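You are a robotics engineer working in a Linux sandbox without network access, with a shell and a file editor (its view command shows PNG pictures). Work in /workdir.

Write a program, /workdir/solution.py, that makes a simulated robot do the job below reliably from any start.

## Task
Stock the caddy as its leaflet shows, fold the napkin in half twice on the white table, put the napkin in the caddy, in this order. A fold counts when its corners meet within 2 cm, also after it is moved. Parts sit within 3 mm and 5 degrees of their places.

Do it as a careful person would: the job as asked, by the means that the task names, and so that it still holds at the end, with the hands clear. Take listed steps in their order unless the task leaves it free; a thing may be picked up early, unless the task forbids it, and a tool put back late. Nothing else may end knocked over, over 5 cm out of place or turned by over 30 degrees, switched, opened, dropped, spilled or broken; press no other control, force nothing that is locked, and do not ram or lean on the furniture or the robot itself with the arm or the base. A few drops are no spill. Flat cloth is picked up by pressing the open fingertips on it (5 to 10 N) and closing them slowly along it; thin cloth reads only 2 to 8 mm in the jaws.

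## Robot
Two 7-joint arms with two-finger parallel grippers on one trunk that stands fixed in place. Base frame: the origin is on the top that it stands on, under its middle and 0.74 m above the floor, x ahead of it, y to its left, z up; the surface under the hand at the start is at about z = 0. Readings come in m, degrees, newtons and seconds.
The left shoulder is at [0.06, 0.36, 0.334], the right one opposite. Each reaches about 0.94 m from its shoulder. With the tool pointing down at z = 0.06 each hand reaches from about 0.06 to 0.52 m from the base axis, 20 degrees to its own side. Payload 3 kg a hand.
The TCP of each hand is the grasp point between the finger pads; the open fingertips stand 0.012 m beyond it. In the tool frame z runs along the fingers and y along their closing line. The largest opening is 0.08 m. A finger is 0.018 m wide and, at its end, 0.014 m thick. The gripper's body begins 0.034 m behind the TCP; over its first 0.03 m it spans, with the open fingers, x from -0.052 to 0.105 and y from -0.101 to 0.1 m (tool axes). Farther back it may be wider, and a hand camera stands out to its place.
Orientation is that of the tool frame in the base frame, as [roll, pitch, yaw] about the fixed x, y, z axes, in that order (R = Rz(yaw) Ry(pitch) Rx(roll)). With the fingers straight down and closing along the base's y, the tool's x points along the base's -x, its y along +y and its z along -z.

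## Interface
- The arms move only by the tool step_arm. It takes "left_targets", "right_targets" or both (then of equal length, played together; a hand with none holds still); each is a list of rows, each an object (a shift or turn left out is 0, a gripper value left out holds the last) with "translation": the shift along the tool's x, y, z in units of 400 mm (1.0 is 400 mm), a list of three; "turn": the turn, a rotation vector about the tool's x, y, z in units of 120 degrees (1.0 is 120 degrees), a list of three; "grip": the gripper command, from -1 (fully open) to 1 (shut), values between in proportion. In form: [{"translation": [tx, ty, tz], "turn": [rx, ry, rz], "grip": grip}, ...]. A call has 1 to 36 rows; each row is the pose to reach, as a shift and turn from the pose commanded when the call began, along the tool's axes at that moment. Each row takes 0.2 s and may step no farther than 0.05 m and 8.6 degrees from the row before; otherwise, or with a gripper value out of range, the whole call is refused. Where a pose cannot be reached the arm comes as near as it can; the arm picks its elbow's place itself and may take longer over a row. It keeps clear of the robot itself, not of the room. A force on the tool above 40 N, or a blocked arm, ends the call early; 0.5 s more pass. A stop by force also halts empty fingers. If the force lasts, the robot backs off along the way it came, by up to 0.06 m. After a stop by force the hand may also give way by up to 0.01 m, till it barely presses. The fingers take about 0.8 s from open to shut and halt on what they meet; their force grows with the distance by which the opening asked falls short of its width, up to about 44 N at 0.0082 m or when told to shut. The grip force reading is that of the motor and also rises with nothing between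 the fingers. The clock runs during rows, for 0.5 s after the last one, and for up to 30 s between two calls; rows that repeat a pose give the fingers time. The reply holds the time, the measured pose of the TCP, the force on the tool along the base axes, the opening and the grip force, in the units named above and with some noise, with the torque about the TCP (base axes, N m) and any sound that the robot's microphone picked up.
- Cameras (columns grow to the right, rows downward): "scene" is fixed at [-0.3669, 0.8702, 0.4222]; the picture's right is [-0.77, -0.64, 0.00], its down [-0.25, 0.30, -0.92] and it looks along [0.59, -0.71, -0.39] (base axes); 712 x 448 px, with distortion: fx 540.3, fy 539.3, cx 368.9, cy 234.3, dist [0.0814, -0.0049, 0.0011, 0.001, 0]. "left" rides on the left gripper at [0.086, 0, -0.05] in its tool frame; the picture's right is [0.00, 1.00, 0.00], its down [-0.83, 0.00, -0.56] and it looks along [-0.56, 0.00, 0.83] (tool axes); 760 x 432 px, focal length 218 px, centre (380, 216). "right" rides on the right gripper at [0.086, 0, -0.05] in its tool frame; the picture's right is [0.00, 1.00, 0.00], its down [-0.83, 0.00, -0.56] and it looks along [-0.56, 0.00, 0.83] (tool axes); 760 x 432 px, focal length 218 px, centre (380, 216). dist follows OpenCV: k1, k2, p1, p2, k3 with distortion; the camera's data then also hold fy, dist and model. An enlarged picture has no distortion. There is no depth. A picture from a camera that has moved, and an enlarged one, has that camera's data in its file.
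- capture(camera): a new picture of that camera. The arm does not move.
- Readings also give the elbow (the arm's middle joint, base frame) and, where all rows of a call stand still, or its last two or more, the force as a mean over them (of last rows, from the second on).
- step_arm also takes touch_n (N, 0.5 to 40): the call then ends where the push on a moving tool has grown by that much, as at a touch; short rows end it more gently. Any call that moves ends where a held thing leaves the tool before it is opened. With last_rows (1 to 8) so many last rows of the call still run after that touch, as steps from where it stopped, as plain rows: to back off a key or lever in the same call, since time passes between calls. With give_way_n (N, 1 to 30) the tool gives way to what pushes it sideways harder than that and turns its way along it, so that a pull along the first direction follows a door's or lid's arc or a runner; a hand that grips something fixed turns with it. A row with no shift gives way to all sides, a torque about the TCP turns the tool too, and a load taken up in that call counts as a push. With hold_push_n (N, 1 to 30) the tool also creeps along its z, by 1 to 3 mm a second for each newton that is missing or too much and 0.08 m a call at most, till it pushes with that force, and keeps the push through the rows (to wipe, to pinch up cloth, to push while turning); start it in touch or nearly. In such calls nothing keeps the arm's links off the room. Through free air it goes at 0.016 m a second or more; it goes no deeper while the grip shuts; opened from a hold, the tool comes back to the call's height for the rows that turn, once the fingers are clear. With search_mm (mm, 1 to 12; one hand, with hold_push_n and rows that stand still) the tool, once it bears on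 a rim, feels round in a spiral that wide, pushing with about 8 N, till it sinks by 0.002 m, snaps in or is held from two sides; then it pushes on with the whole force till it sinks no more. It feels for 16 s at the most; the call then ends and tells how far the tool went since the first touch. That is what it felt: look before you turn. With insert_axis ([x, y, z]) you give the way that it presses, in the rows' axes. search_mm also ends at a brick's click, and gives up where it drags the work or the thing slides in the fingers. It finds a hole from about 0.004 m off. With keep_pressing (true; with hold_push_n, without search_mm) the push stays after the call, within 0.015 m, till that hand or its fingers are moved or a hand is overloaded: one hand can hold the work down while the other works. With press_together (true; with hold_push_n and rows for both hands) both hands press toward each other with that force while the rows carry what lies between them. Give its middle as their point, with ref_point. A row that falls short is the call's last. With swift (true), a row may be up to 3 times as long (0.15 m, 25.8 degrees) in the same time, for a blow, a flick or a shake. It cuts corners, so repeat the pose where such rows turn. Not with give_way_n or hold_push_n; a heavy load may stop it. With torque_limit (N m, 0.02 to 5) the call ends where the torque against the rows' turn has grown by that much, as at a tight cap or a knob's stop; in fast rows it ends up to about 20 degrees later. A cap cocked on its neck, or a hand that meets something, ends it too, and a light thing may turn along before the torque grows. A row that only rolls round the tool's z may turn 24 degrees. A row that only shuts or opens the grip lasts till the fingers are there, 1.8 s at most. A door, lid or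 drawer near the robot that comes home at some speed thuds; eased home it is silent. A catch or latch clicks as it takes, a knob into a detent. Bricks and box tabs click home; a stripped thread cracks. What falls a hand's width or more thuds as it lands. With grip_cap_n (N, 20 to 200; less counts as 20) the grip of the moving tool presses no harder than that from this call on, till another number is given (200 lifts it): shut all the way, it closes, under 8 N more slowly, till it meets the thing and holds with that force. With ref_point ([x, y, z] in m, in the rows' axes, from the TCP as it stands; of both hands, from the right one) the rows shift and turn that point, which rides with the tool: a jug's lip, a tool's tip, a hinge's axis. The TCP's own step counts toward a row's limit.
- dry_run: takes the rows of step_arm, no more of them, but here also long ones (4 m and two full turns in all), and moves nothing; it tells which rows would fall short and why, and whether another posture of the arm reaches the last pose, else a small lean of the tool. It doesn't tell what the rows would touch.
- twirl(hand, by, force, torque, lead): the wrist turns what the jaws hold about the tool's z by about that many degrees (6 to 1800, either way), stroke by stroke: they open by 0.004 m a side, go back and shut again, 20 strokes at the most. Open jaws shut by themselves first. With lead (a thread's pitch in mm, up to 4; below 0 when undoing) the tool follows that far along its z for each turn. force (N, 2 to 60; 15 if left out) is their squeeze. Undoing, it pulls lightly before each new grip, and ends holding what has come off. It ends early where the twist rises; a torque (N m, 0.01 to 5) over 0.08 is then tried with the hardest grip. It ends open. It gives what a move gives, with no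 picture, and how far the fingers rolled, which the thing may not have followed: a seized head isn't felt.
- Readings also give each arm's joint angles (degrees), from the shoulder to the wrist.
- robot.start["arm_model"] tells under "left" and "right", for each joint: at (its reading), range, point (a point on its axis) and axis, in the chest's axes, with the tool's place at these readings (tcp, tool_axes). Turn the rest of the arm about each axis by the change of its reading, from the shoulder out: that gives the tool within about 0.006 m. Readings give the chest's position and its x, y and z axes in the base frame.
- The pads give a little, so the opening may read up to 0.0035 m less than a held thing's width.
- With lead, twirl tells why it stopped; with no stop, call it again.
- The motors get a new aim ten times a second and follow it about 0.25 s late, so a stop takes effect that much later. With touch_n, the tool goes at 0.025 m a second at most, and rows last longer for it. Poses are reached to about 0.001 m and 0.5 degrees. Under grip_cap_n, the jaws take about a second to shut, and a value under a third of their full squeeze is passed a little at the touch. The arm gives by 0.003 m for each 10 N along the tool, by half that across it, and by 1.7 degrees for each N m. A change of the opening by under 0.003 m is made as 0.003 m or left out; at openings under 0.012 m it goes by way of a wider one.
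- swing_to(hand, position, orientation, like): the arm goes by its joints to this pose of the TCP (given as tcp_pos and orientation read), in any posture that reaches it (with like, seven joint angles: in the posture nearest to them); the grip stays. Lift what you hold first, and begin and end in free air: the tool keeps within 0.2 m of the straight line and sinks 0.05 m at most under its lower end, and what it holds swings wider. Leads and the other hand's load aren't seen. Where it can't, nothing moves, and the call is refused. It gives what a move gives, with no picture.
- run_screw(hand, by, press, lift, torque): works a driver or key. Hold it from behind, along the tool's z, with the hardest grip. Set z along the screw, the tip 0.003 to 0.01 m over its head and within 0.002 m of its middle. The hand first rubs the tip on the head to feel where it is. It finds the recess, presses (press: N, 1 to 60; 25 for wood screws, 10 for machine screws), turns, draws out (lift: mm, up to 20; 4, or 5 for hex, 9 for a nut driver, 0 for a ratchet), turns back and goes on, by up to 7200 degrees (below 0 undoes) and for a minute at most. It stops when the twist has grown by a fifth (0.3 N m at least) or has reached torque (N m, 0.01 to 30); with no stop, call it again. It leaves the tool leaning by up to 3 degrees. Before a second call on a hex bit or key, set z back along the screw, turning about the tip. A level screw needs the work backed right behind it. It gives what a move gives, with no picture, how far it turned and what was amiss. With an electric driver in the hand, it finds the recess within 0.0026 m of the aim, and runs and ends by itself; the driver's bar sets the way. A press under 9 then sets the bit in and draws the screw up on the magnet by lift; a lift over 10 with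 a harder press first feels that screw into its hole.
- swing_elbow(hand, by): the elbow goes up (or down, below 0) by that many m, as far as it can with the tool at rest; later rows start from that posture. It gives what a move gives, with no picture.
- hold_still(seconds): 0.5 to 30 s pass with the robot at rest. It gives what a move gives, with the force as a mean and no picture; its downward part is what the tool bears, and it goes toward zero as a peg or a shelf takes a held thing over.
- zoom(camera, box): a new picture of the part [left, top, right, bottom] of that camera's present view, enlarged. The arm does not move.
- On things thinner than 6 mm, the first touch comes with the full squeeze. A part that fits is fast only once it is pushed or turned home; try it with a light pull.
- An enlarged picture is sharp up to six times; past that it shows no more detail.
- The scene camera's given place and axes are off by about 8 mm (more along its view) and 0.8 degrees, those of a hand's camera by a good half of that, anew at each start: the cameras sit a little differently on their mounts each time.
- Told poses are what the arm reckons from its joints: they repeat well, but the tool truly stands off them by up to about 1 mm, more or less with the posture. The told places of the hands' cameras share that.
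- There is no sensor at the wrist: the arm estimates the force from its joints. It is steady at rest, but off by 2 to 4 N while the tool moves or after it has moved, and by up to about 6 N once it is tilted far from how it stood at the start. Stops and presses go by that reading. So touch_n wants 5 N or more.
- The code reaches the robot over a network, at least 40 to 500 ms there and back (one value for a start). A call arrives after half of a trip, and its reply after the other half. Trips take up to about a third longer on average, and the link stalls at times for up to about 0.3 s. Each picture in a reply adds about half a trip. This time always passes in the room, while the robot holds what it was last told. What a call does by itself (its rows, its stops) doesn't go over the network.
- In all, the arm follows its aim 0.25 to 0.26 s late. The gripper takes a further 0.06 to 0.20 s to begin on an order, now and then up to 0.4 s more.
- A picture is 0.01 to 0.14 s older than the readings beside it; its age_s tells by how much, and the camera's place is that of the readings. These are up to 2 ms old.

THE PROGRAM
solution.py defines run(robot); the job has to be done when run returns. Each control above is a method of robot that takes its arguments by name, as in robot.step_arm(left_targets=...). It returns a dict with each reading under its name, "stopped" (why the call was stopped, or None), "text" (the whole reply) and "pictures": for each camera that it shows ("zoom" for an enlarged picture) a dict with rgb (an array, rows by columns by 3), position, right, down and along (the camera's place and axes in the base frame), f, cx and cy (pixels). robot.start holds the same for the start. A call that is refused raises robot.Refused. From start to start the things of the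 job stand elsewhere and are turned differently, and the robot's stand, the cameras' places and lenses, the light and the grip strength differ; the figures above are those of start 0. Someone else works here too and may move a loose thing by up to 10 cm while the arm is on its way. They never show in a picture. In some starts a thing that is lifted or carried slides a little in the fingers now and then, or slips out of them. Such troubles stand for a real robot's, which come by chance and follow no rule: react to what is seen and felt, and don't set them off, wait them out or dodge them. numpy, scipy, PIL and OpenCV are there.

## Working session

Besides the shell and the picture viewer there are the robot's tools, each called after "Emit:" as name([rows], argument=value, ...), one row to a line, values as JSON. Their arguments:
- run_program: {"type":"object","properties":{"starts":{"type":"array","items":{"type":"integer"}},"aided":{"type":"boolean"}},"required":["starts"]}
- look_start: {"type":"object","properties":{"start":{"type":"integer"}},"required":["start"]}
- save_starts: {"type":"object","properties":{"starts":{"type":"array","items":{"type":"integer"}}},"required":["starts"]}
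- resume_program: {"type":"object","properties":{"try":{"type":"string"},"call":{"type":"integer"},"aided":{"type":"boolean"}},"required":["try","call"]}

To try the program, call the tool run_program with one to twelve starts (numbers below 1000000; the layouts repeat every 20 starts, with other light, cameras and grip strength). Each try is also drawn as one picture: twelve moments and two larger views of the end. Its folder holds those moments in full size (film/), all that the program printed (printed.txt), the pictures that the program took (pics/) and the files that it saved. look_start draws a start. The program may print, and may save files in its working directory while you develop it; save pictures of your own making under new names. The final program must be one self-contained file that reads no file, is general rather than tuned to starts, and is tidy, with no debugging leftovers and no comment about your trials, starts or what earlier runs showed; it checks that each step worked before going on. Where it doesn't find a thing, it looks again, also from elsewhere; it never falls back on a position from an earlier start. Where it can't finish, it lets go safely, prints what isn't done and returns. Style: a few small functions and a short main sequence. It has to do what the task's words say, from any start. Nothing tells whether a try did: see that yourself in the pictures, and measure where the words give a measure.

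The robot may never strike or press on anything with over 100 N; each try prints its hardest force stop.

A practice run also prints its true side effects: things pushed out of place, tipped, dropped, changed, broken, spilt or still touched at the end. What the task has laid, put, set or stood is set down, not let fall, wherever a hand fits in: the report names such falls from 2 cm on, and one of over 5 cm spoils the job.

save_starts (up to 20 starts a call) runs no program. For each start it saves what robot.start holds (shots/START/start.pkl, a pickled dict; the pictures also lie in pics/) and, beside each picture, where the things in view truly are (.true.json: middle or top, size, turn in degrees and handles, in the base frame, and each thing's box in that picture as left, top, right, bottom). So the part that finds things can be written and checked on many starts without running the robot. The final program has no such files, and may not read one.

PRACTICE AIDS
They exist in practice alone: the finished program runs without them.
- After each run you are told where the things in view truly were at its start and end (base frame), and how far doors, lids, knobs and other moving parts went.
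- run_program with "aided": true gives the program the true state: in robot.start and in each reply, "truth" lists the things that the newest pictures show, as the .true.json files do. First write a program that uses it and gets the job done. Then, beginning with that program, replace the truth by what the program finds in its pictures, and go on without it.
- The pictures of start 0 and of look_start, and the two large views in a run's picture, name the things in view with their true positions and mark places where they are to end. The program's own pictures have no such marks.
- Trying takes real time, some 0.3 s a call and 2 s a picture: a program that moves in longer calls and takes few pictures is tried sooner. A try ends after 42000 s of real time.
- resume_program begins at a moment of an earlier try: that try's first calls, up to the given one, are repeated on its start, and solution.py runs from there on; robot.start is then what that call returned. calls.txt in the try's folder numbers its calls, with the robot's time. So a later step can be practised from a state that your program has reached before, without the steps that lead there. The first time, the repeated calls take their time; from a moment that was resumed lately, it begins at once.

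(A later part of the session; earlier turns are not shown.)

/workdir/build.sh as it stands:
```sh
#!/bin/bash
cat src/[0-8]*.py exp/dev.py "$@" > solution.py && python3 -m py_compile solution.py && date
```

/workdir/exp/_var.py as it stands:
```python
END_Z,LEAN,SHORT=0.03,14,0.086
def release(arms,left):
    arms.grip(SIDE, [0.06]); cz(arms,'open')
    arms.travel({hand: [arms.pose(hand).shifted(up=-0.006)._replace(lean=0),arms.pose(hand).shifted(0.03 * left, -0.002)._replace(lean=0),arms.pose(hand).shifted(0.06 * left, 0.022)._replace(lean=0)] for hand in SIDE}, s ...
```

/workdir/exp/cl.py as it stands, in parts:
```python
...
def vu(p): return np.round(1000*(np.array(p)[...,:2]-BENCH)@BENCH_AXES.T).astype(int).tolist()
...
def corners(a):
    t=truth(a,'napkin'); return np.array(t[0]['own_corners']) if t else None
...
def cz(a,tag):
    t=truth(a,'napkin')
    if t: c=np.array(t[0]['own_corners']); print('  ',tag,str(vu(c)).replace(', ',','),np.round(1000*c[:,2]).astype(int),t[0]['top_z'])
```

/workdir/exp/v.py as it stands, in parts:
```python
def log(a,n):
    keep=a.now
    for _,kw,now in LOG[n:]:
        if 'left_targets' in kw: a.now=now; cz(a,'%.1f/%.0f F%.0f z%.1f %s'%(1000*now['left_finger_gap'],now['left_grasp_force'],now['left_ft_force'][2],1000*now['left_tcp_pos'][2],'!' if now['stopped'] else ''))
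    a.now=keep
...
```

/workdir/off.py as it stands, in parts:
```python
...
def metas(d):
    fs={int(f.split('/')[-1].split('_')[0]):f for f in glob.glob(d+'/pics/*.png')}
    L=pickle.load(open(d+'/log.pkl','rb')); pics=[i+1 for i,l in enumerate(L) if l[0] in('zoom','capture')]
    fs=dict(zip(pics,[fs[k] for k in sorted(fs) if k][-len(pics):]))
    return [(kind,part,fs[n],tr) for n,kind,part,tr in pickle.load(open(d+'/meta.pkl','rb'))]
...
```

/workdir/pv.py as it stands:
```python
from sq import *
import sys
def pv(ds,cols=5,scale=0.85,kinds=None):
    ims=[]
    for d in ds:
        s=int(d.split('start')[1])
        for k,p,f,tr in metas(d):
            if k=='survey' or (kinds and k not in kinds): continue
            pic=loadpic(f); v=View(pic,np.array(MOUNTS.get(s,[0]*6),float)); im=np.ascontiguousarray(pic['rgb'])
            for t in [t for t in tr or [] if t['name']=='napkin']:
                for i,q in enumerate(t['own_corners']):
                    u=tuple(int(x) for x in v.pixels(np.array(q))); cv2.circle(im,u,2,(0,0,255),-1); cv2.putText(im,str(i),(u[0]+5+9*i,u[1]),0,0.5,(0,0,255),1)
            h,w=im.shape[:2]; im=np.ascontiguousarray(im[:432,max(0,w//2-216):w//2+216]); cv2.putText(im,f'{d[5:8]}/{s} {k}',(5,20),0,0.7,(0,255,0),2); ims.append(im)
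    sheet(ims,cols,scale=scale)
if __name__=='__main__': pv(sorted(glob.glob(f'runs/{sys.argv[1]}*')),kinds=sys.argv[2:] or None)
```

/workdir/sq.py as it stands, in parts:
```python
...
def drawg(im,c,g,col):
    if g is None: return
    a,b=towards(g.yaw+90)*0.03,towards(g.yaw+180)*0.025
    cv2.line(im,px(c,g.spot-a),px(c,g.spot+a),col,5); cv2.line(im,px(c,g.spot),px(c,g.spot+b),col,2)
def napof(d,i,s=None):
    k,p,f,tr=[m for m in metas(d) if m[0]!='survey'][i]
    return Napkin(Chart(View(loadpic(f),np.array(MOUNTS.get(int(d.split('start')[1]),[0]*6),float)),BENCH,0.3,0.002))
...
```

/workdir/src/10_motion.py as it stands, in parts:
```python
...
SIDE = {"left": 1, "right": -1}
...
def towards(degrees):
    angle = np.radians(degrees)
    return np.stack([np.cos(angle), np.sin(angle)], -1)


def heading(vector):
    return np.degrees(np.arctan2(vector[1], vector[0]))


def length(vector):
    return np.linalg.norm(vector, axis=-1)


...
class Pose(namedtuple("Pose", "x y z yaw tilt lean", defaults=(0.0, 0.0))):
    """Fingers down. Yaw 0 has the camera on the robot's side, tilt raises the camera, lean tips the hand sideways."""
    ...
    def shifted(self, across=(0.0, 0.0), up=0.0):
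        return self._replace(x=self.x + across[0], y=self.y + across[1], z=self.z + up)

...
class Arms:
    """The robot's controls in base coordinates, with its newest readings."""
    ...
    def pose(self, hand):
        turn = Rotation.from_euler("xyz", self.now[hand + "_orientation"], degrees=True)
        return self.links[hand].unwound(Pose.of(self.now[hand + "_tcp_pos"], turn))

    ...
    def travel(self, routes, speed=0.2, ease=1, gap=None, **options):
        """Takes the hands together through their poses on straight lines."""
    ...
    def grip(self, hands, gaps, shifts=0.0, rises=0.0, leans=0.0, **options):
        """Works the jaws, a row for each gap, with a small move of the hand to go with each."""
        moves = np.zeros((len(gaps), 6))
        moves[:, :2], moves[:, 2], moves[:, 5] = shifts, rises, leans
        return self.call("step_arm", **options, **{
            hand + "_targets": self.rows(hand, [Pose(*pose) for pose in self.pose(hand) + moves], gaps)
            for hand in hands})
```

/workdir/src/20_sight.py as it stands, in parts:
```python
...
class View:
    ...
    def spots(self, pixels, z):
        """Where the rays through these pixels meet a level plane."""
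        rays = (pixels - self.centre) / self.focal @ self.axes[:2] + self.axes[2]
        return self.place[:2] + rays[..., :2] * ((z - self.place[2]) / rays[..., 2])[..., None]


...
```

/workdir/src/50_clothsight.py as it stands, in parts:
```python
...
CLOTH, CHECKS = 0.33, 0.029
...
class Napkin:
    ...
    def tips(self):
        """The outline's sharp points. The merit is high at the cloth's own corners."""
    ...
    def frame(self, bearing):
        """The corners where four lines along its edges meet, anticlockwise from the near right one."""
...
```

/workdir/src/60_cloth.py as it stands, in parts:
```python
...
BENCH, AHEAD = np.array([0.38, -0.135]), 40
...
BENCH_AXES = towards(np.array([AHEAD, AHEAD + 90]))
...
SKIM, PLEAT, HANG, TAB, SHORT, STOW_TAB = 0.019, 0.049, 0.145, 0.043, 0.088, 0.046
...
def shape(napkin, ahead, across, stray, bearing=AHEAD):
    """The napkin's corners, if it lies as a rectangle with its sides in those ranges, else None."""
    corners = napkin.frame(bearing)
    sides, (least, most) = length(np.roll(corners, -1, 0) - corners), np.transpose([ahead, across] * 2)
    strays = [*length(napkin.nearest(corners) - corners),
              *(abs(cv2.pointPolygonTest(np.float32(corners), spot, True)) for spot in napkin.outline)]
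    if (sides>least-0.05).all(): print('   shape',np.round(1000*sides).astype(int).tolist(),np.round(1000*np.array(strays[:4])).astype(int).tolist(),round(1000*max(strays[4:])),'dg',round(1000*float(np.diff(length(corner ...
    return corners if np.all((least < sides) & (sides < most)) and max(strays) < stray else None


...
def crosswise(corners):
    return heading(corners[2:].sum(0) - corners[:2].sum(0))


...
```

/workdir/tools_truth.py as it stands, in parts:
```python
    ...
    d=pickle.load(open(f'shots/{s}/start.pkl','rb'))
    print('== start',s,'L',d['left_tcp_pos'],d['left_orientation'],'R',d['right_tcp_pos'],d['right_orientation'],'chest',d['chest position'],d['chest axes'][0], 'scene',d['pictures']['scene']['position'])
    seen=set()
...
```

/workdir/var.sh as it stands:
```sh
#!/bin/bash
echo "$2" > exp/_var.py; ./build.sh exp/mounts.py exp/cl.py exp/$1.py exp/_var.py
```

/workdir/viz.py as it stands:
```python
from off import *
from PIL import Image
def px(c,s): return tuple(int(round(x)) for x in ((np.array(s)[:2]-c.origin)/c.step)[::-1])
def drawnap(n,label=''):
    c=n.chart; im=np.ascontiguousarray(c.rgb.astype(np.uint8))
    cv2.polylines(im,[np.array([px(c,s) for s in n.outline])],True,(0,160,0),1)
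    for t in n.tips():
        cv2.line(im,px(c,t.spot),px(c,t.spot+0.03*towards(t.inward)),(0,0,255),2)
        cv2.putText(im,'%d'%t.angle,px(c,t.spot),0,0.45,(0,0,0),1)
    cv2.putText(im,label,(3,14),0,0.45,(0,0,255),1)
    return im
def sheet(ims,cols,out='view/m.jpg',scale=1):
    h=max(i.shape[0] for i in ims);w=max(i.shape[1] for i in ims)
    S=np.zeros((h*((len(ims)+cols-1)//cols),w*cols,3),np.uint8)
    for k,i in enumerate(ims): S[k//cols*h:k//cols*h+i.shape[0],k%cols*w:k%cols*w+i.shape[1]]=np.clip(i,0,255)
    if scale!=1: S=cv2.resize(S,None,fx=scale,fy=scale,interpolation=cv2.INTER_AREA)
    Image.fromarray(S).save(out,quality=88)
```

```bash
cd /workdir && for n in 089 090 091; do grep -E "VAR|pinch|down|open |off|GAPS|EXC" runs/${n}*/printed.txt | grep -v "^   T"; done
```

```text
VAR 0.036 22 0.086
   pinch ('right', [-37, -179], 45, 0, 0.0043, 24) ('left', [82, -173], 45, 33, 0.0029, 24) 451
   pinched [[92,-172],[100,-173],[76,126],[77,121]] [14  3  1  1] 0.021
   down [[69,74],[78,69],[75,125],[77,121]] [33 24  2  1] 0.041
   open [[77,92],[78,78],[75,125],[77,121]] [29 35  1  1] 0.039
   off [[78,110],[76,125],[75,125],[77,121]] [ 4 14  3  2] 0.021
   GAPS  {'01': 17, '02': 15, '03': 10, '12': 11, '13': 12, '23': 4}
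VAR 0.032 18 0.086
   pinch ('right', [-37, -180], 45, 0, 0.004, 24) ('left', [82, -172], 45, 33, 0.0032, 24) 451
   pinched [[99,-171],[102,-173],[76,126],[77,121]] [0 4 1 1] 0.022
   down [[78,71],[81,70],[75,125],[77,121]] [16 20  2  1] 0.037
   open [[76,85],[82,85],[74,126],[77,121]] [18 21  1  1] 0.027
   off [[75,114],[81,116],[74,126],[77,121]] [17 21  2  2] 0.021
   GAPS  {'01': 7, '02': 18, '03': 16, '12': 22, '13': 19, '23': 5}
VAR 0.03 14 0.086
   pinch ('right', [-37, -179], 45, 0, 0.0043, 24) ('left', [82, -173], 45, 33, 0.0029, 24) 451
   pinched [[92,-172],[100,-173],[76,126],[77,121]] [14  3  1  1] 0.021
   down [[69,76],[78,71],[74,127],[76,123]] [27 17  1  1] 0.035
   open [[75,100],[78,88],[74,127],[77,122]] [15 26  2  1] 0.031
   off [[79,110],[75,129],[74,127],[77,122]] [ 4 12  2  2] 0.02
   GAPS  {'01': 20, '02': 18, '03': 12, '12': 10, '13': 11, '23': 5}
```

```bash
cd /workdir; cat >> exp/y2.py <<'E'
def release(arms,left):
    down={h:arms.pose(h) for h in SIDE}
    arms.grip(SIDE, [0.04]); cz(arms,'open')
    arms.travel({hand: [arms.pose(hand).shifted(0.06 * left, RISE)] for hand in SIDE}, speed=0.1); cz(arms,'swept')
    flat={h:Pose(*p.spot,SKIM+(0.0033 if h=='left' else 0)+DZ,heading(left)-90,33*(h=='left')) for h,p in down.items()}
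    arms.travel({h:[arms.pose(h).shifted(up=0.03),p.shifted(-0.05*left,0.04),p.shifted(-0.05*left)] for h,p in flat.items()},gap=0.014); cz(arms,'skim0')
    arms.travel({h:[p.shifted(0.085*left)] for h,p in flat.items()},speed=0.08)
E
./var.sh y2 "END_Z,LEAN,SHORT,RISE,DZ=0.028,14,0.086,0.008,0"
```

```text
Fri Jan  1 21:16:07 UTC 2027
```

Emit:
resume_program(try="079_start19", call=250, aided=true)

```text
start 19: the program ran to its end; ended at 465 s after 16 calls; force stops 0; side effects: none; picture: runs/092_start19/film.png
truly, at the start (base frame, m): white salt shaker middle [0.402, -0.447, 0.04], turned 90.0 degrees; black pepper shaker middle [0.402, -0.52, 0.04], turned 90.0 degrees; hot sauce bottle middle [0.402, -0.593, 0.064], turned -90.0 degrees; honey pot middle [0.328, -0.56, 0.031], turned 90.0 degrees; honey pot lid middle [0.328, -0.48, 0.021], turned 90.0 degrees; steel shaker cap middle [0.254, -0.447, 0.014], turned 90.0 degrees; steel shaker cap middle [0.254, -0.52, 0.014], turned 90.0 degrees; black sauce cap middle [0.254, -0.593, 0.015], turned 90.0 degrees; napkin middle [0.411, -0.239, 0.024], its own corners [[0.364, -0.354, 0.004], [0.411, -0.261, 0.001], [0.502, -0.132, 0.001], [0.342, -0.228, 0.006]], 22% lying open; white table top [0.365, -0.085, 0.0], turned -90.0 degrees; caddy top [0.328, -0.52, 0.006], turned -90.0 degrees; wooden table caddy middle [0.357, -0.52, 0.011], turned -90.0 degrees; leaflet middle [0.654, 0.254, 0.133], turned -98.0 degrees
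truly, at the end (base frame, m): white salt shaker middle [0.478, -0.433, 0.04], turned 92.0 degrees; black pepper shaker middle [0.478, -0.49, 0.04], turned 89.0 degrees; hot sauce bottle middle [0.478, -0.549, 0.064], turned -90.0 degrees; steel shaker cap middle [0.478, -0.433, 0.072], turned 93.0 degrees; steel shaker cap middle [0.478, -0.49, 0.072], turned 87.0 degrees; napkin middle [0.358, -0.096, 0.002], its own corners [[0.35, 0.01, 0.008], [0.348, 0.017, 0.01], [0.346, 0.013, 0.003], [0.351, 0.012, 0.002]], 27% lying open; white table top [0.365, -0.085, 0.0], turned -90.0 degrees; caddy top [0.328, -0.52, 0.006], turned -90.0 degrees; folded beige shorts middle [0.346, 0.325, 0.024], turned -89.0 degrees; blue shorts middle [0.334, 0.352, 0.04], its own corners (two of the hem, then the upper outer ends) [[0.391, 0.168, 0.034], [0.407, 0.186, 0.042], [0.487, 0.3, 0.033], [0.487, 0.289, 0.042]], the middle of its top edge [0.495, 0.48, 0.048], 33% lying open; folded grey shorts middle [0.338, 0.322, 0.008], turned -91.0 degrees; leaflet middle [0.654, 0.254, 0.133], turned -98.0 degrees
```

```bash
cd /workdir && ./var.sh y2 "END_Z,LEAN,SHORT,RISE,DZ=0.036,22,0.086,0.0,-0.001"
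```

```text
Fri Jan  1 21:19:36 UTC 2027
```

Emit:
resume_program(try="079_start19", call=250, aided=true)

```text
start 19: the program ran to its end; ended at 465 s after 16 calls; force stops 0; side effects: none; picture: runs/093_start19/film.png
truly, at the start (base frame, m): white salt shaker middle [0.402, -0.447, 0.04], turned 90.0 degrees; black pepper shaker middle [0.402, -0.52, 0.04], turned 90.0 degrees; hot sauce bottle middle [0.402, -0.593, 0.064], turned -90.0 degrees; honey pot middle [0.328, -0.56, 0.031], turned 90.0 degrees; honey pot lid middle [0.328, -0.48, 0.021], turned 90.0 degrees; steel shaker cap middle [0.254, -0.447, 0.014], turned 90.0 degrees; steel shaker cap middle [0.254, -0.52, 0.014], turned 90.0 degrees; black sauce cap middle [0.254, -0.593, 0.015], turned 90.0 degrees; napkin middle [0.411, -0.239, 0.024], its own corners [[0.364, -0.354, 0.004], [0.411, -0.261, 0.001], [0.502, -0.132, 0.001], [0.342, -0.228, 0.006]], 22% lying open; white table top [0.365, -0.085, 0.0], turned -90.0 degrees; caddy top [0.328, -0.52, 0.006], turned -90.0 degrees; wooden table caddy middle [0.357, -0.52, 0.011], turned -90.0 degrees; leaflet middle [0.654, 0.254, 0.133], turned -98.0 degrees
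truly, at the end (base frame, m): white salt shaker middle [0.478, -0.433, 0.04], turned 92.0 degrees; black pepper shaker middle [0.478, -0.49, 0.04], turned 89.0 degrees; hot sauce bottle middle [0.478, -0.549, 0.064], turned -90.0 degrees; steel shaker cap middle [0.478, -0.433, 0.072], turned 93.0 degrees; steel shaker cap middle [0.478, -0.49, 0.072], turned 87.0 degrees; napkin middle [0.358, -0.1, 0.002], its own corners [[0.36, 0.006, 0.012], [0.359, 0.009, 0.014], [0.356, 0.009, 0.003], [0.361, 0.007, 0.002]], 27% lying open; white table top [0.365, -0.085, 0.0], turned -90.0 degrees; caddy top [0.328, -0.52, 0.006], turned -90.0 degrees; folded beige shorts middle [0.346, 0.325, 0.024], turned -89.0 degrees; blue shorts middle [0.334, 0.352, 0.04], its own corners (two of the hem, then the upper outer ends) [[0.391, 0.168, 0.034], [0.407, 0.186, 0.042], [0.487, 0.3, 0.033], [0.487, 0.289, 0.042]], the middle of its top edge [0.495, 0.48, 0.048], 33% lying open; folded grey shorts middle [0.338, 0.322, 0.008], turned -91.0 degrees; leaflet middle [0.654, 0.254, 0.133], turned -98.0 degrees
```

```bash
cd /workdir && for n in 092 093; do grep -E "VAR|pinch|down|open |off|GAPS|EXC|swept|skim" runs/${n}*/printed.txt | grep -v "^   T"; done; python3 pv.py "09[23]" after
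```

```text
VAR 0.028 14 0.086
   pinch ('right', [-37, -180], 45, 0, 0.004, 24) ('left', [82, -172], 45, 33, 0.0032, 24) 451
   pinched [[99,-171],[102,-173],[76,126],[77,121]] [0 4 1 1] 0.022
   down [[77,72],[81,72],[69,135],[72,131]] [11 14  2  1] 0.034
   open [[80,53],[83,53],[69,135],[72,131]] [5 5 2 1] 0.023
   swept [[72,126],[73,137],[69,135],[72,131]] [10 10  3  2] 0.015
   skim0 [[72,126],[73,134],[69,135],[72,130]] [11 13  3  3] 0.015
   off [[70,130],[73,137],[69,135],[72,131]] [ 8 10  3  2] 0.012
   GAPS  {'01': 7, '02': 7, '03': 6, '12': 8, '13': 9, '23': 5}
VAR 0.036 22 0.086
   pinch ('right', [-37, -179], 45, 0, 0.004, 24) ('left', [83, -173], 45, 33, 0.0032, 24) 451
   pinched [[99,-172],[102,-173],[76,126],[77,121]] [0 3 1 1] 0.022
   down [[76,69],[80,69],[75,125],[77,121]] [20 24  2  1] 0.04
   open [[76,78],[79,80],[75,125],[77,121]] [32 33  2  1] 0.033
   swept [[81,82],[82,82],[74,126],[77,121]] [11 16  1  1] 0.02
   skim0 [[81,82],[82,82],[74,126],[77,121]] [11 16  1  1] 0.02
   off [[75,121],[76,124],[74,126],[77,121]] [12 14  3  2] 0.014
   GAPS  {'01': 3, '02': 10, '03': 10, '12': 11, '13': 12, '23': 5}
```

```bash
cd /workdir; cat sq.py off.py | head -60; python3 - <<'E'
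from sq import *
for d in sorted(glob.glob('runs/079*')):
    print(d,''.join({'spread':'s','fold1':'1','fold2':'2','survey':'','hang1':'H'}.get(k,'.') for k,p,f,tr in metas(d)))
E
```

```text
from viz import *
def seq(d,kinds=None,sel=slice(None),reach=0.3,step=0.002,mid=(0.38,-0.135)):
    ims=[]
    for k,p,f,tr in [m for m in metas(d) if m[0]!='survey' and (kinds is None or m[0] in kinds)][sel]:
        v=View(loadpic(f),np.zeros(6)); c=Chart(v,mid,reach,0.002,step)
        im=np.ascontiguousarray(c.rgb.astype(np.uint8))
        for t in [t for t in tr or [] if t['name']=='napkin']:
            for i,q in enumerate(t['own_corners']):
                cv2.circle(im,px(c,q),3,(0,0,255),1); cv2.putText(im,str(i),px(c,q),0,0.45,(0,0,255),1)
        cv2.putText(im,d.split('_')[-1]+' '+f.split('/')[-1][:3]+' '+k,(3,12),0,0.4,(0,255,0),1); ims.append(im)
    return ims
def drawg(im,c,g,col):
    if g is None: return
    a,b=towards(g.yaw+90)*0.03,towards(g.yaw+180)*0.025
    cv2.line(im,px(c,g.spot-a),px(c,g.spot+a),col,5); cv2.line(im,px(c,g.spot),px(c,g.spot+b),col,2)
def napof(d,i,s=None):
    k,p,f,tr=[m for m in metas(d) if m[0]!='survey'][i]
    return Napkin(Chart(View(loadpic(f),np.array(MOUNTS.get(int(d.split('start')[1]),[0]*6),float)),BENCH,0.3,0.002))
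def pinches(d):
    L=pickle.load(open(d+'/log.pkl','rb')); out=[]
    for i,(n,kw,now) in enumerate(L):
        if n=='step_arm' and kw.get('hold_push_n')==8:
            b=L[i-1][2]
            for h in SIDE:
                if h+'_targets' in kw:
                    yaw=(Rotation.from_euler('xyz',b[h+'_orientation'],degrees=True)*FLIP).as_euler('xyz',degrees=True)[2]
                    out.append((i,h,Pose(*b[h+'_tcp_pos'],yaw),now[h+'_finger_gap']))
    return out
def story(d,kinds=('spread','fold1','fold2','carry'),reach=0.28,step=0.002,mid=(0.36,-0.135)):
    M=[m for m in pickle.load(open(d+'/meta.pkl','rb'))]; ms=[(a[0],)+b for a,b in zip(M,metas(d)) if b[0] in kinds]; P=pinches(d); ims=[]
    for j,(n,k,p,f,tr) in enumerate(ms):
        c=Chart(View(loadpic(f),np.array(MOUNTS.get(int(d.split('start')[1]),[0]*6),float)),mid,reach,0.002,step)
        im=np.ascontiguousarray(c.rgb.astype(np.uint8)); nx=ms[j+1][0] if j+1<len(ms) else 1e9
        for i,h,g,gap in P:
            if n<=i<nx:
                a=towards(g.yaw+90)*0.03; cv2.line(im,px(c,g.spot-a),px(c,g.spot+a),(0,200,0) if gap>0.0011 else (0,0,0),3)
        for t in [t for t in tr or [] if t['name']=='napkin']:
            for i,q in enumerate(t['own_corners']):
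                cv2.circle(im,px(c,q),3,(0,0,255),-1); cv2.putText(im,str(i),px(c,q),0,0.55,(0,0,255),2)
        cv2.putText(im,d.split('start')[-1]+' '+k,(3,16),0,0.6,(0,0,0),2); ims.append(im)
    return ims
import glob,pickle,json,sys,time
for f in sorted(glob.glob('src/[0-8]*.py')): exec(compile(open(f).read(),f,'exec'))
np.set_printoptions(precision=2,suppress=True,linewidth=200)
START=pickle.load(open('shots/0/start.pkl','rb'))
LK={h:Linkage(h,START) for h in SIDE}
def loadpic(f):
    from PIL import Image
    p={k:(np.array(v) if isinstance(v,list) else v) for k,v in json.load(open(f[:-4]+'.json')).items()}
    p['rgb']=np.array(Image.open(f).convert('RGB'));return p
def metas(d):
    fs={int(f.split('/')[-1].split('_')[0]):f for f in glob.glob(d+'/pics/*.png')}
    L=pickle.load(open(d+'/log.pkl','rb')); pics=[i+1 for i,l in enumerate(L) if l[0] in('zoom','capture')]
    fs=dict(zip(pics,[fs[k] for k in sorted(fs) if k][-len(pics):]))
    return [(kind,part,fs[n],tr) for n,kind,part,tr in pickle.load(open(d+'/meta.pkl','rb'))]
exec(open('exp/mounts.py').read())
def vu(p): return np.round(1000*(np.array(p)[...,:2]-BENCH)@BENCH_AXES.T).astype(int).tolist()
runs/079_start10 ss..ssssH111122ss..ss..ssssss..sssss
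runs/079_start12 ss..ss..sssssss..ssss..ssss..ss..sss..ss..sss
runs/079_start16 ss..ssssssss..sssssss.
runs/079_start17 sss..sssssH111122.....
runs/079_start18 sss..ssss..sssssssH1111
runs/079_start19 ss..sssssH111122.....
runs/079_start2 ss..ss..sssss..ss..sss..sss..ssssH1111
runs/079_start3 ss..ss..ssss..ssss..ss..ssss..ssssssss
runs/079_start5 ss..ssss..ss..sssssss..sss..ssssssss..sss
runs/079_start6 ss..ss..sssssH111122sss..ss..ssss..sss..ssss
runs/079_start7 ss..sssss..ss..sss..ssss..sssssH111122s
runs/079_start9 ss..sssssH111122sssssssssss..ssssH111122ssssss
```

```bash
cd /workdir && cat > oh.py <<'E'
from sq import *
def overhang(napkin, corners, bands=((0.008,0.05),(0.1,0.14))):
    left=towards(crosswise(corners)); inward=(corners[1]-napkin.spots)@towards(crosswise(corners)-90)
    hem=towards(heading(corners[2]-corners[1])+90); inward=(napkin.spots-corners[1])@hem
    w=[]
    for lo,hi in bands:
        b=(lo<inward)&(inward<hi); v=napkin.spots[b]@left; s=napkin.shade[b]
        w.append((s-s.mean())@np.exp(2j*np.pi/CHECKS*(v-v.mean()))/len(s)/s.std())
    return np.angle(w[0]/w[1])*CHECKS/2/np.pi, np.abs(w), np.angle(w)*CHECKS/2/np.pi
if __name__=='__main__':
  for d in sorted(glob.glob(f'runs/{sys.argv[1]}*')):
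    M=[m for m in metas(d) if m[0]!='survey']; s=int(d.split('start')[1])
    for i,m in enumerate(M):
        if m[0]=='hang1':
            flat=np.array([t for t in M[i-1][3] if t['name']=='napkin'][0]['own_corners']); far=np.argsort(flat[:,:2]@BENCH_AXES[0])[2:]
            c=np.array([t for t in M[i+1][3] if t['name']=='napkin'][0]['own_corners'])
            n=napof(d,i+1); q=n.frame(AHEAD); p=c[:,:2]@towards(crosswise(q)); dv=2*(p[far].mean()-p.mean())
            du=c[:,:2]@towards(crosswise(q)-90); du=2*(du[far].mean()-du.mean())
            o=overhang(n,q); print(s,'true dv %.0f du %.0f'%(1000*dv,1000*du),np.round(1000*c[:,2]),'meas %.1f'%(1000*o[0]),o[1],1000*o[2], vu(c))
E
sed -i 's/^    if (sides>least/    if 0 and (sides>least/' /dev/null; python3 oh.py 079 | grep -v shape
```

```text
10 true dv -15 du 4 [1. 4. 1. 1.] meas -3.4 [0.36 0.42] [-9.32 -5.92] [[76, -192], [73, 136], [72, 153], [68, -179]]
17 true dv -10 du 3 [2. 2. 1. 1.] meas -2.1 [0.33 0.36] [-8.79 -6.73] [[78, -189], [77, 140], [73, 152], [75, -181]]
18 true dv 2 du 4 [2. 1. 1. 1.] meas 0.3 [0.31 0.34] [6.31 5.99] [[77, 144], [72, 142], [72, -187], [76, -185]]
19 true dv 6 du 3 [1. 1. 1. 1.] meas 2.1 [0.41 0.38] [-2.74 -4.8 ] [[70, -186], [76, -180], [75, 147], [76, 142]]
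2 true dv -13 du 2 [1. 1. 1. 1.] meas -2.2 [0.33 0.39] [-8.4  -6.23] [[75, -194], [74, 129], [72, 147], [72, -186]]
6 true dv 4 du 5 [1. 1. 6. 4.] meas 0.2 [0.39 0.36] [-4.69 -4.85] [[72, -185], [80, -182], [73, 151], [70, 146]]
7 true dv -1 du 7 [5. 1. 1. 3.] meas -0.6 [0.31 0.37] [-5.92 -5.34] [[77, -186], [72, -185], [70, 145], [80, 145]]
9 true dv 4 du 6 [1. 1. 5. 1.] meas 0.2 [0.37 0.39] [-4.8 -5. ] [[69, -188], [76, -185], [77, 147], [71, 142]]
9 true dv 0 du 5 [ 1. 12.  2.  1.] meas 0.2 [0.32 0.35] [6.16 5.95] [[76, 145], [74, -185], [72, -187], [68, 147]]sed: couldn't edit /dev/null: not a regular file
```

```bash
cd /workdir; cat > nb.py <<'E'
from sq import *
def states(run):
  for d in sorted(glob.glob(f'runs/{run}*')):
    L=pickle.load(open(d+'/log.pkl','rb')); M=pickle.load(open(d+'/meta.pkl','rb')); ms=[(a[0],)+b for a,b in zip(M,metas(d)) if b[0]!='survey']
    for i,(n,k,p,f,tr) in enumerate(ms):
        now=L[n-1][2]
        if k=='spread' and now['left_finger_gap']<0.02 and now['left_tcp_pos'][0]<0.3 and now['left_tcp_pos'][1]<0.05:
            yield d,i,now,tr
class A:
    def __init__(s,now): s.now=now; s.links=LK; s.failed_spots=[]
    pose=Arms.pose; gap=Arms.gap
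if __name__=='__main__':
  ims=[]
  for d,i,now,tr in states(sys.argv[1]):
    n=napof(d,i); a=A(now); c=n.chart; im=np.ascontiguousarray(c.rgb.astype(np.uint8)); h=a.pose('left')
    drawg(im,c,h,(0,200,0))
    for t in n.tips():
        if t.merit>0.15: cv2.circle(im,px(c,t.spot),6,(255,120,0),2); cv2.putText(im,'%d/%d'%(100*t.merit,1000*length(t.spot-h.spot)),px(c,t.spot),0,0.45,(0,0,0),1)
    for j,q in enumerate([t for t in tr if t['name']=='napkin'][0]['own_corners']): cv2.circle(im,px(c,q),2,(0,0,255),-1); cv2.putText(im,str(j),px(c,np.array(q)+(0.03,0,0)),0,0.5,(0,0,255),2)
    if 'neighbour_hold' in globals(): drawg(im,c,neighbour_hold(a,n),(0,120,255))
    cv2.putText(im,d.split('start')[1]+' A%.2f'%(n.area/CLOTH**2),(3,14),0,0.5,(0,0,0),2); ims.append(im)
  sheet(ims,8,scale=0.8)
E
python3 nb.py 079
```

```text
(no output)
```

View /workdir/view/m.jpg

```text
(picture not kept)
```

```bash
cd /workdir && cat src/30_parts.py; sed -n '/^def /,$p' src/35_partsight.py | sed -n '28,110p'
```

```text
# ---------------------------------------------------------------- the caddy and its parts

CADDY_SIZE, CADDY_TOP = np.array([0.304, 0.24]), 0.022
TRAY_SIZE, TRAY_MIDDLE, TRAY_FLOOR = np.array([0.228, 0.228]), np.array([-0.029, 0.0]), 0.006
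HOLES = np.array([(0.12, 0.0864), (0.12, 0.0288), (0.12, -0.0288), (0.12, -0.0864)])

# A mark is what a thing is known by: level circles at a height above its foot, and the shade at their centre.
Mark = namedtuple("Mark", "height radii shade")
HOLE_MARKS = [Mark(0.016, (radius, radius + 0.0016), None) for radius in (0.0182, 0.0182, 0.0202, 0.0232)]
WHITE, GREY, BLACK = (0, 0, -0.4), (0.22, 0.5, -1.6), (0.15, 0.15, -2.2)
RED, AMBER, YELLOW = (1.08, 0.7, -1.8), (0.61, 1.45, -1.8), (0.29, 1.6, -0.9)

# In the leaflet's order. The seat is the height of the foot once the part is in its place.
Part = namedtuple("Part", "name radius height grip_height grip_width hole seat mark")
PARTS = [
    Part("salt shaker", 0.0175, 0.068, 0.046, 0.035, 0, TRAY_FLOOR, Mark(0.068, (0.0115, 0.0132), WHITE)),
    Part("pepper shaker", 0.0175, 0.068, 0.046, 0.035, 1, TRAY_FLOOR, Mark(0.068, (0.0115, 0.0132), GREY)),
    Part("sauce bottle", 0.0195, 0.115, 0.106, 0.017, 2, TRAY_FLOOR, Mark(0.115, (0.007, 0.0085), RED)),
    Part("honey pot", 0.0225, 0.05, 0.048, 0.045, 3, TRAY_FLOOR, Mark(0.05, (0.0185, 0.0227), AMBER)),
    Part("honey pot lid", 0.0225, 0.029, 0.028, 0.016, 3, 0.05, Mark(0.01, (0.0227,), YELLOW)),
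    Part("salt cap", 0.017, 0.015, 0.016, 0.034, 0, 0.064, Mark(0.0135, (0.017,), WHITE)),
    Part("pepper cap", 0.017, 0.015, 0.016, 0.034, 1, 0.064, Mark(0.0135, (0.017,), WHITE)),
    Part("sauce cap", 0.012, 0.018, 0.016, 0.024, 2, 0.106, Mark(0.018, (0.0115,), BLACK)),
]


class Caddy(namedtuple("Caddy", "x y angle")):
    """Its own first axis points from the tray to the row of holes."""

    @property
    def axes(self):
        return towards(np.array([self.angle, self.angle + 90]))

    @property
    def corners(self):
        return self.spot(np.array([(1, 1), (1, -1), (-1, -1), (-1, 1)]) * CADDY_SIZE / 2)

    def spot(self, own=(0.0, 0.0)):
        return self[:2] + np.asarray(own) @ self.axes

    def beyond(self, spots, size=CADDY_SIZE, middle=(0.0, 0.0)):
        return (np.abs((spots - self.spot(middle)) @ self.axes.T) - size / 2).max(-1)

    def seat(self, part):
        return at(self.spot(HOLES[part.hole]), part.seat)

    def uppermost(self, hole, placed):
        """The mark and the foot of whatever shows on top at a hole."""
        stack = [(part.mark, self.seat(part)) for part in placed if part.hole == hole]
        return stack[-1] if stack else (HOLE_MARKS[hole], at(self.spot(HOLES[hole]), TRAY_FLOOR))
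        layers.append(cv2.dilate(ring_scores(chart, mark.radii) * likeness, disc(8)))
    scores = cv2.blur(np.sort(layers, 0)[-3:-1].mean(0), (7, 7)) * (length(chart.grid - foot[:2]) < reach)
    for other in taken:
        scores[length(chart.grid - other[:2]) < 0.026] = 0
    print('     search %.2f'%scores.max(),end='') #DEBUG
    best = chart.grid[np.unravel_index(scores.argmax(), scores.shape)]
    print('/%.2f'%scores[length(chart.grid-best)>0.026].max(),end='') #DEBUG
    return at(best, foot[2]) if scores.max() > 0.11 else None


def rough_caddy(view):
    """The wooden rectangle of the right size, turned so that its holes lie on the side away from the robot."""
    chart = Chart(view, view.place[:2], 0.45, CADDY_TOP, 0.0015)
    wood = closed(opened((chart.shades[..., :2] > (0.15, 0.3)).all(-1), 2), 3)
    patches, count = ndimage.label(opened(ndimage.binary_fill_holes(wood), 18))
    for patch in range(1, count + 1):
        middle, size, angle = cv2.minAreaRect(np.float32(chart.outline(patches == patch)))
        if np.abs(sorted(size, reverse=True) - CADDY_SIZE).max() < 0.03:
            holes = cv2.dilate(ring_scores(chart, (0.0185, 0.0205, 0.0235)), disc(8))
            ways = [Caddy(*middle, wrapped(angle + 90 * (size[0] < size[1]) + turn)) for turn in (0, 180)]
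            return max(ways, key=lambda caddy: chart.read(holes, caddy.spot(HOLES)).sum())
    return None


def align(views, marks, feet, mount):
    """Finds how the camera sits on its mount and where the things stand, so that all views agree."""
    heights = feet[:, 2] + [mark.height for mark in marks]
    for reach in (0.015, 0.004):
        found = [[pinpoint(view, mark, foot, reach) for mark, foot in zip(marks, feet)] for view in views]
        pixels = [view.pixels(np.c_[[foot[:2] for foot, _ in row], heights]) for view, row in zip(views, found)]
        weights = np.clip(np.array([[score for _, score in row] for row in found]) / 0.2 - 1, 0.01, 1)[..., None]

        def misses(guess):
            spots = guess[6:].reshape(-1, 2)
            for view in views:
                view.remount(guess[:6])
            seen = np.array([view.spots(row, heights) for view, row in zip(views, pixels)])
            row_length = length(spots[0] - spots[3]) - length(HOLES[0] - HOLES[3])
            return np.r_[(weights * (seen - spots)).ravel(), row_length, 0.05 * guess[:6]]

        guess = least_squares(misses, np.r_[mount, feet[:, :2].ravel()], loss="soft_l1", f_scale=0.0003).x
        misses(guess)
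        mount, feet = guess[:6], np.c_[guess[6:].reshape(-1, 2), feet[:, 2]]
    return mount, feet


def find_caddy(arms):
    for y in (-0.42, -0.2, -0.5):
        arms.move("right", Pose(0.46, y, 0.3, 0, 30))
        caddy = rough_caddy(View(arms.call("capture", camera="right")["pictures"]["right"], arms.mount))
        if caddy:
            return caddy
    raise Trouble("the caddy is not in sight")


def survey(arms, placed, loose):
    """Turns the wrist above the caddy and gives the caddy's pose and the feet of the loose parts."""
    caddy = find_caddy(arms)
    spot, views = caddy.spot((0.015, 0)), []
    for height, reach, turns in ((0.21, 0.19, (120, 30, -60, -150)), (0.26, 0.3, (-110, -20, 70, 150))):
        for turn in turns:
            arms.move("right", Pose(*spot, height, arms.links["right"].middle_yaw(spot) + turn))
            views.append(look(arms, caddy.spot(), reach, CADDY_TOP))
        marks, feet = map(list, zip(*(caddy.uppermost(hole, placed) for hole in range(4))))
        for part in loose:
            foot = search(views, part.mark, at(caddy.spot(), TRAY_FLOOR), reach + 0.03, feet)
            if foot is None and part == PARTS[len(placed)]:
                foot = search(views, part.mark, caddy.seat(part), 0.012, [])
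            if foot is None:
                break
            marks.append(part.mark)
            feet.append(foot if caddy.beyond(foot[:2]) < 0 else at(foot, 0))
        else:
            arms.mount, feet = align(views, marks, np.array(feet), arms.mount)
            caddy = Caddy(*feet[:4, :2].mean(0), heading(feet[0] - feet[3]) - 90)
            return Caddy(*caddy.spot(-HOLES.mean(0)), caddy.angle), dict(zip(loose, feet[4:]))
    raise Trouble(f"the {part.name} is nowhere to be seen standing")
```

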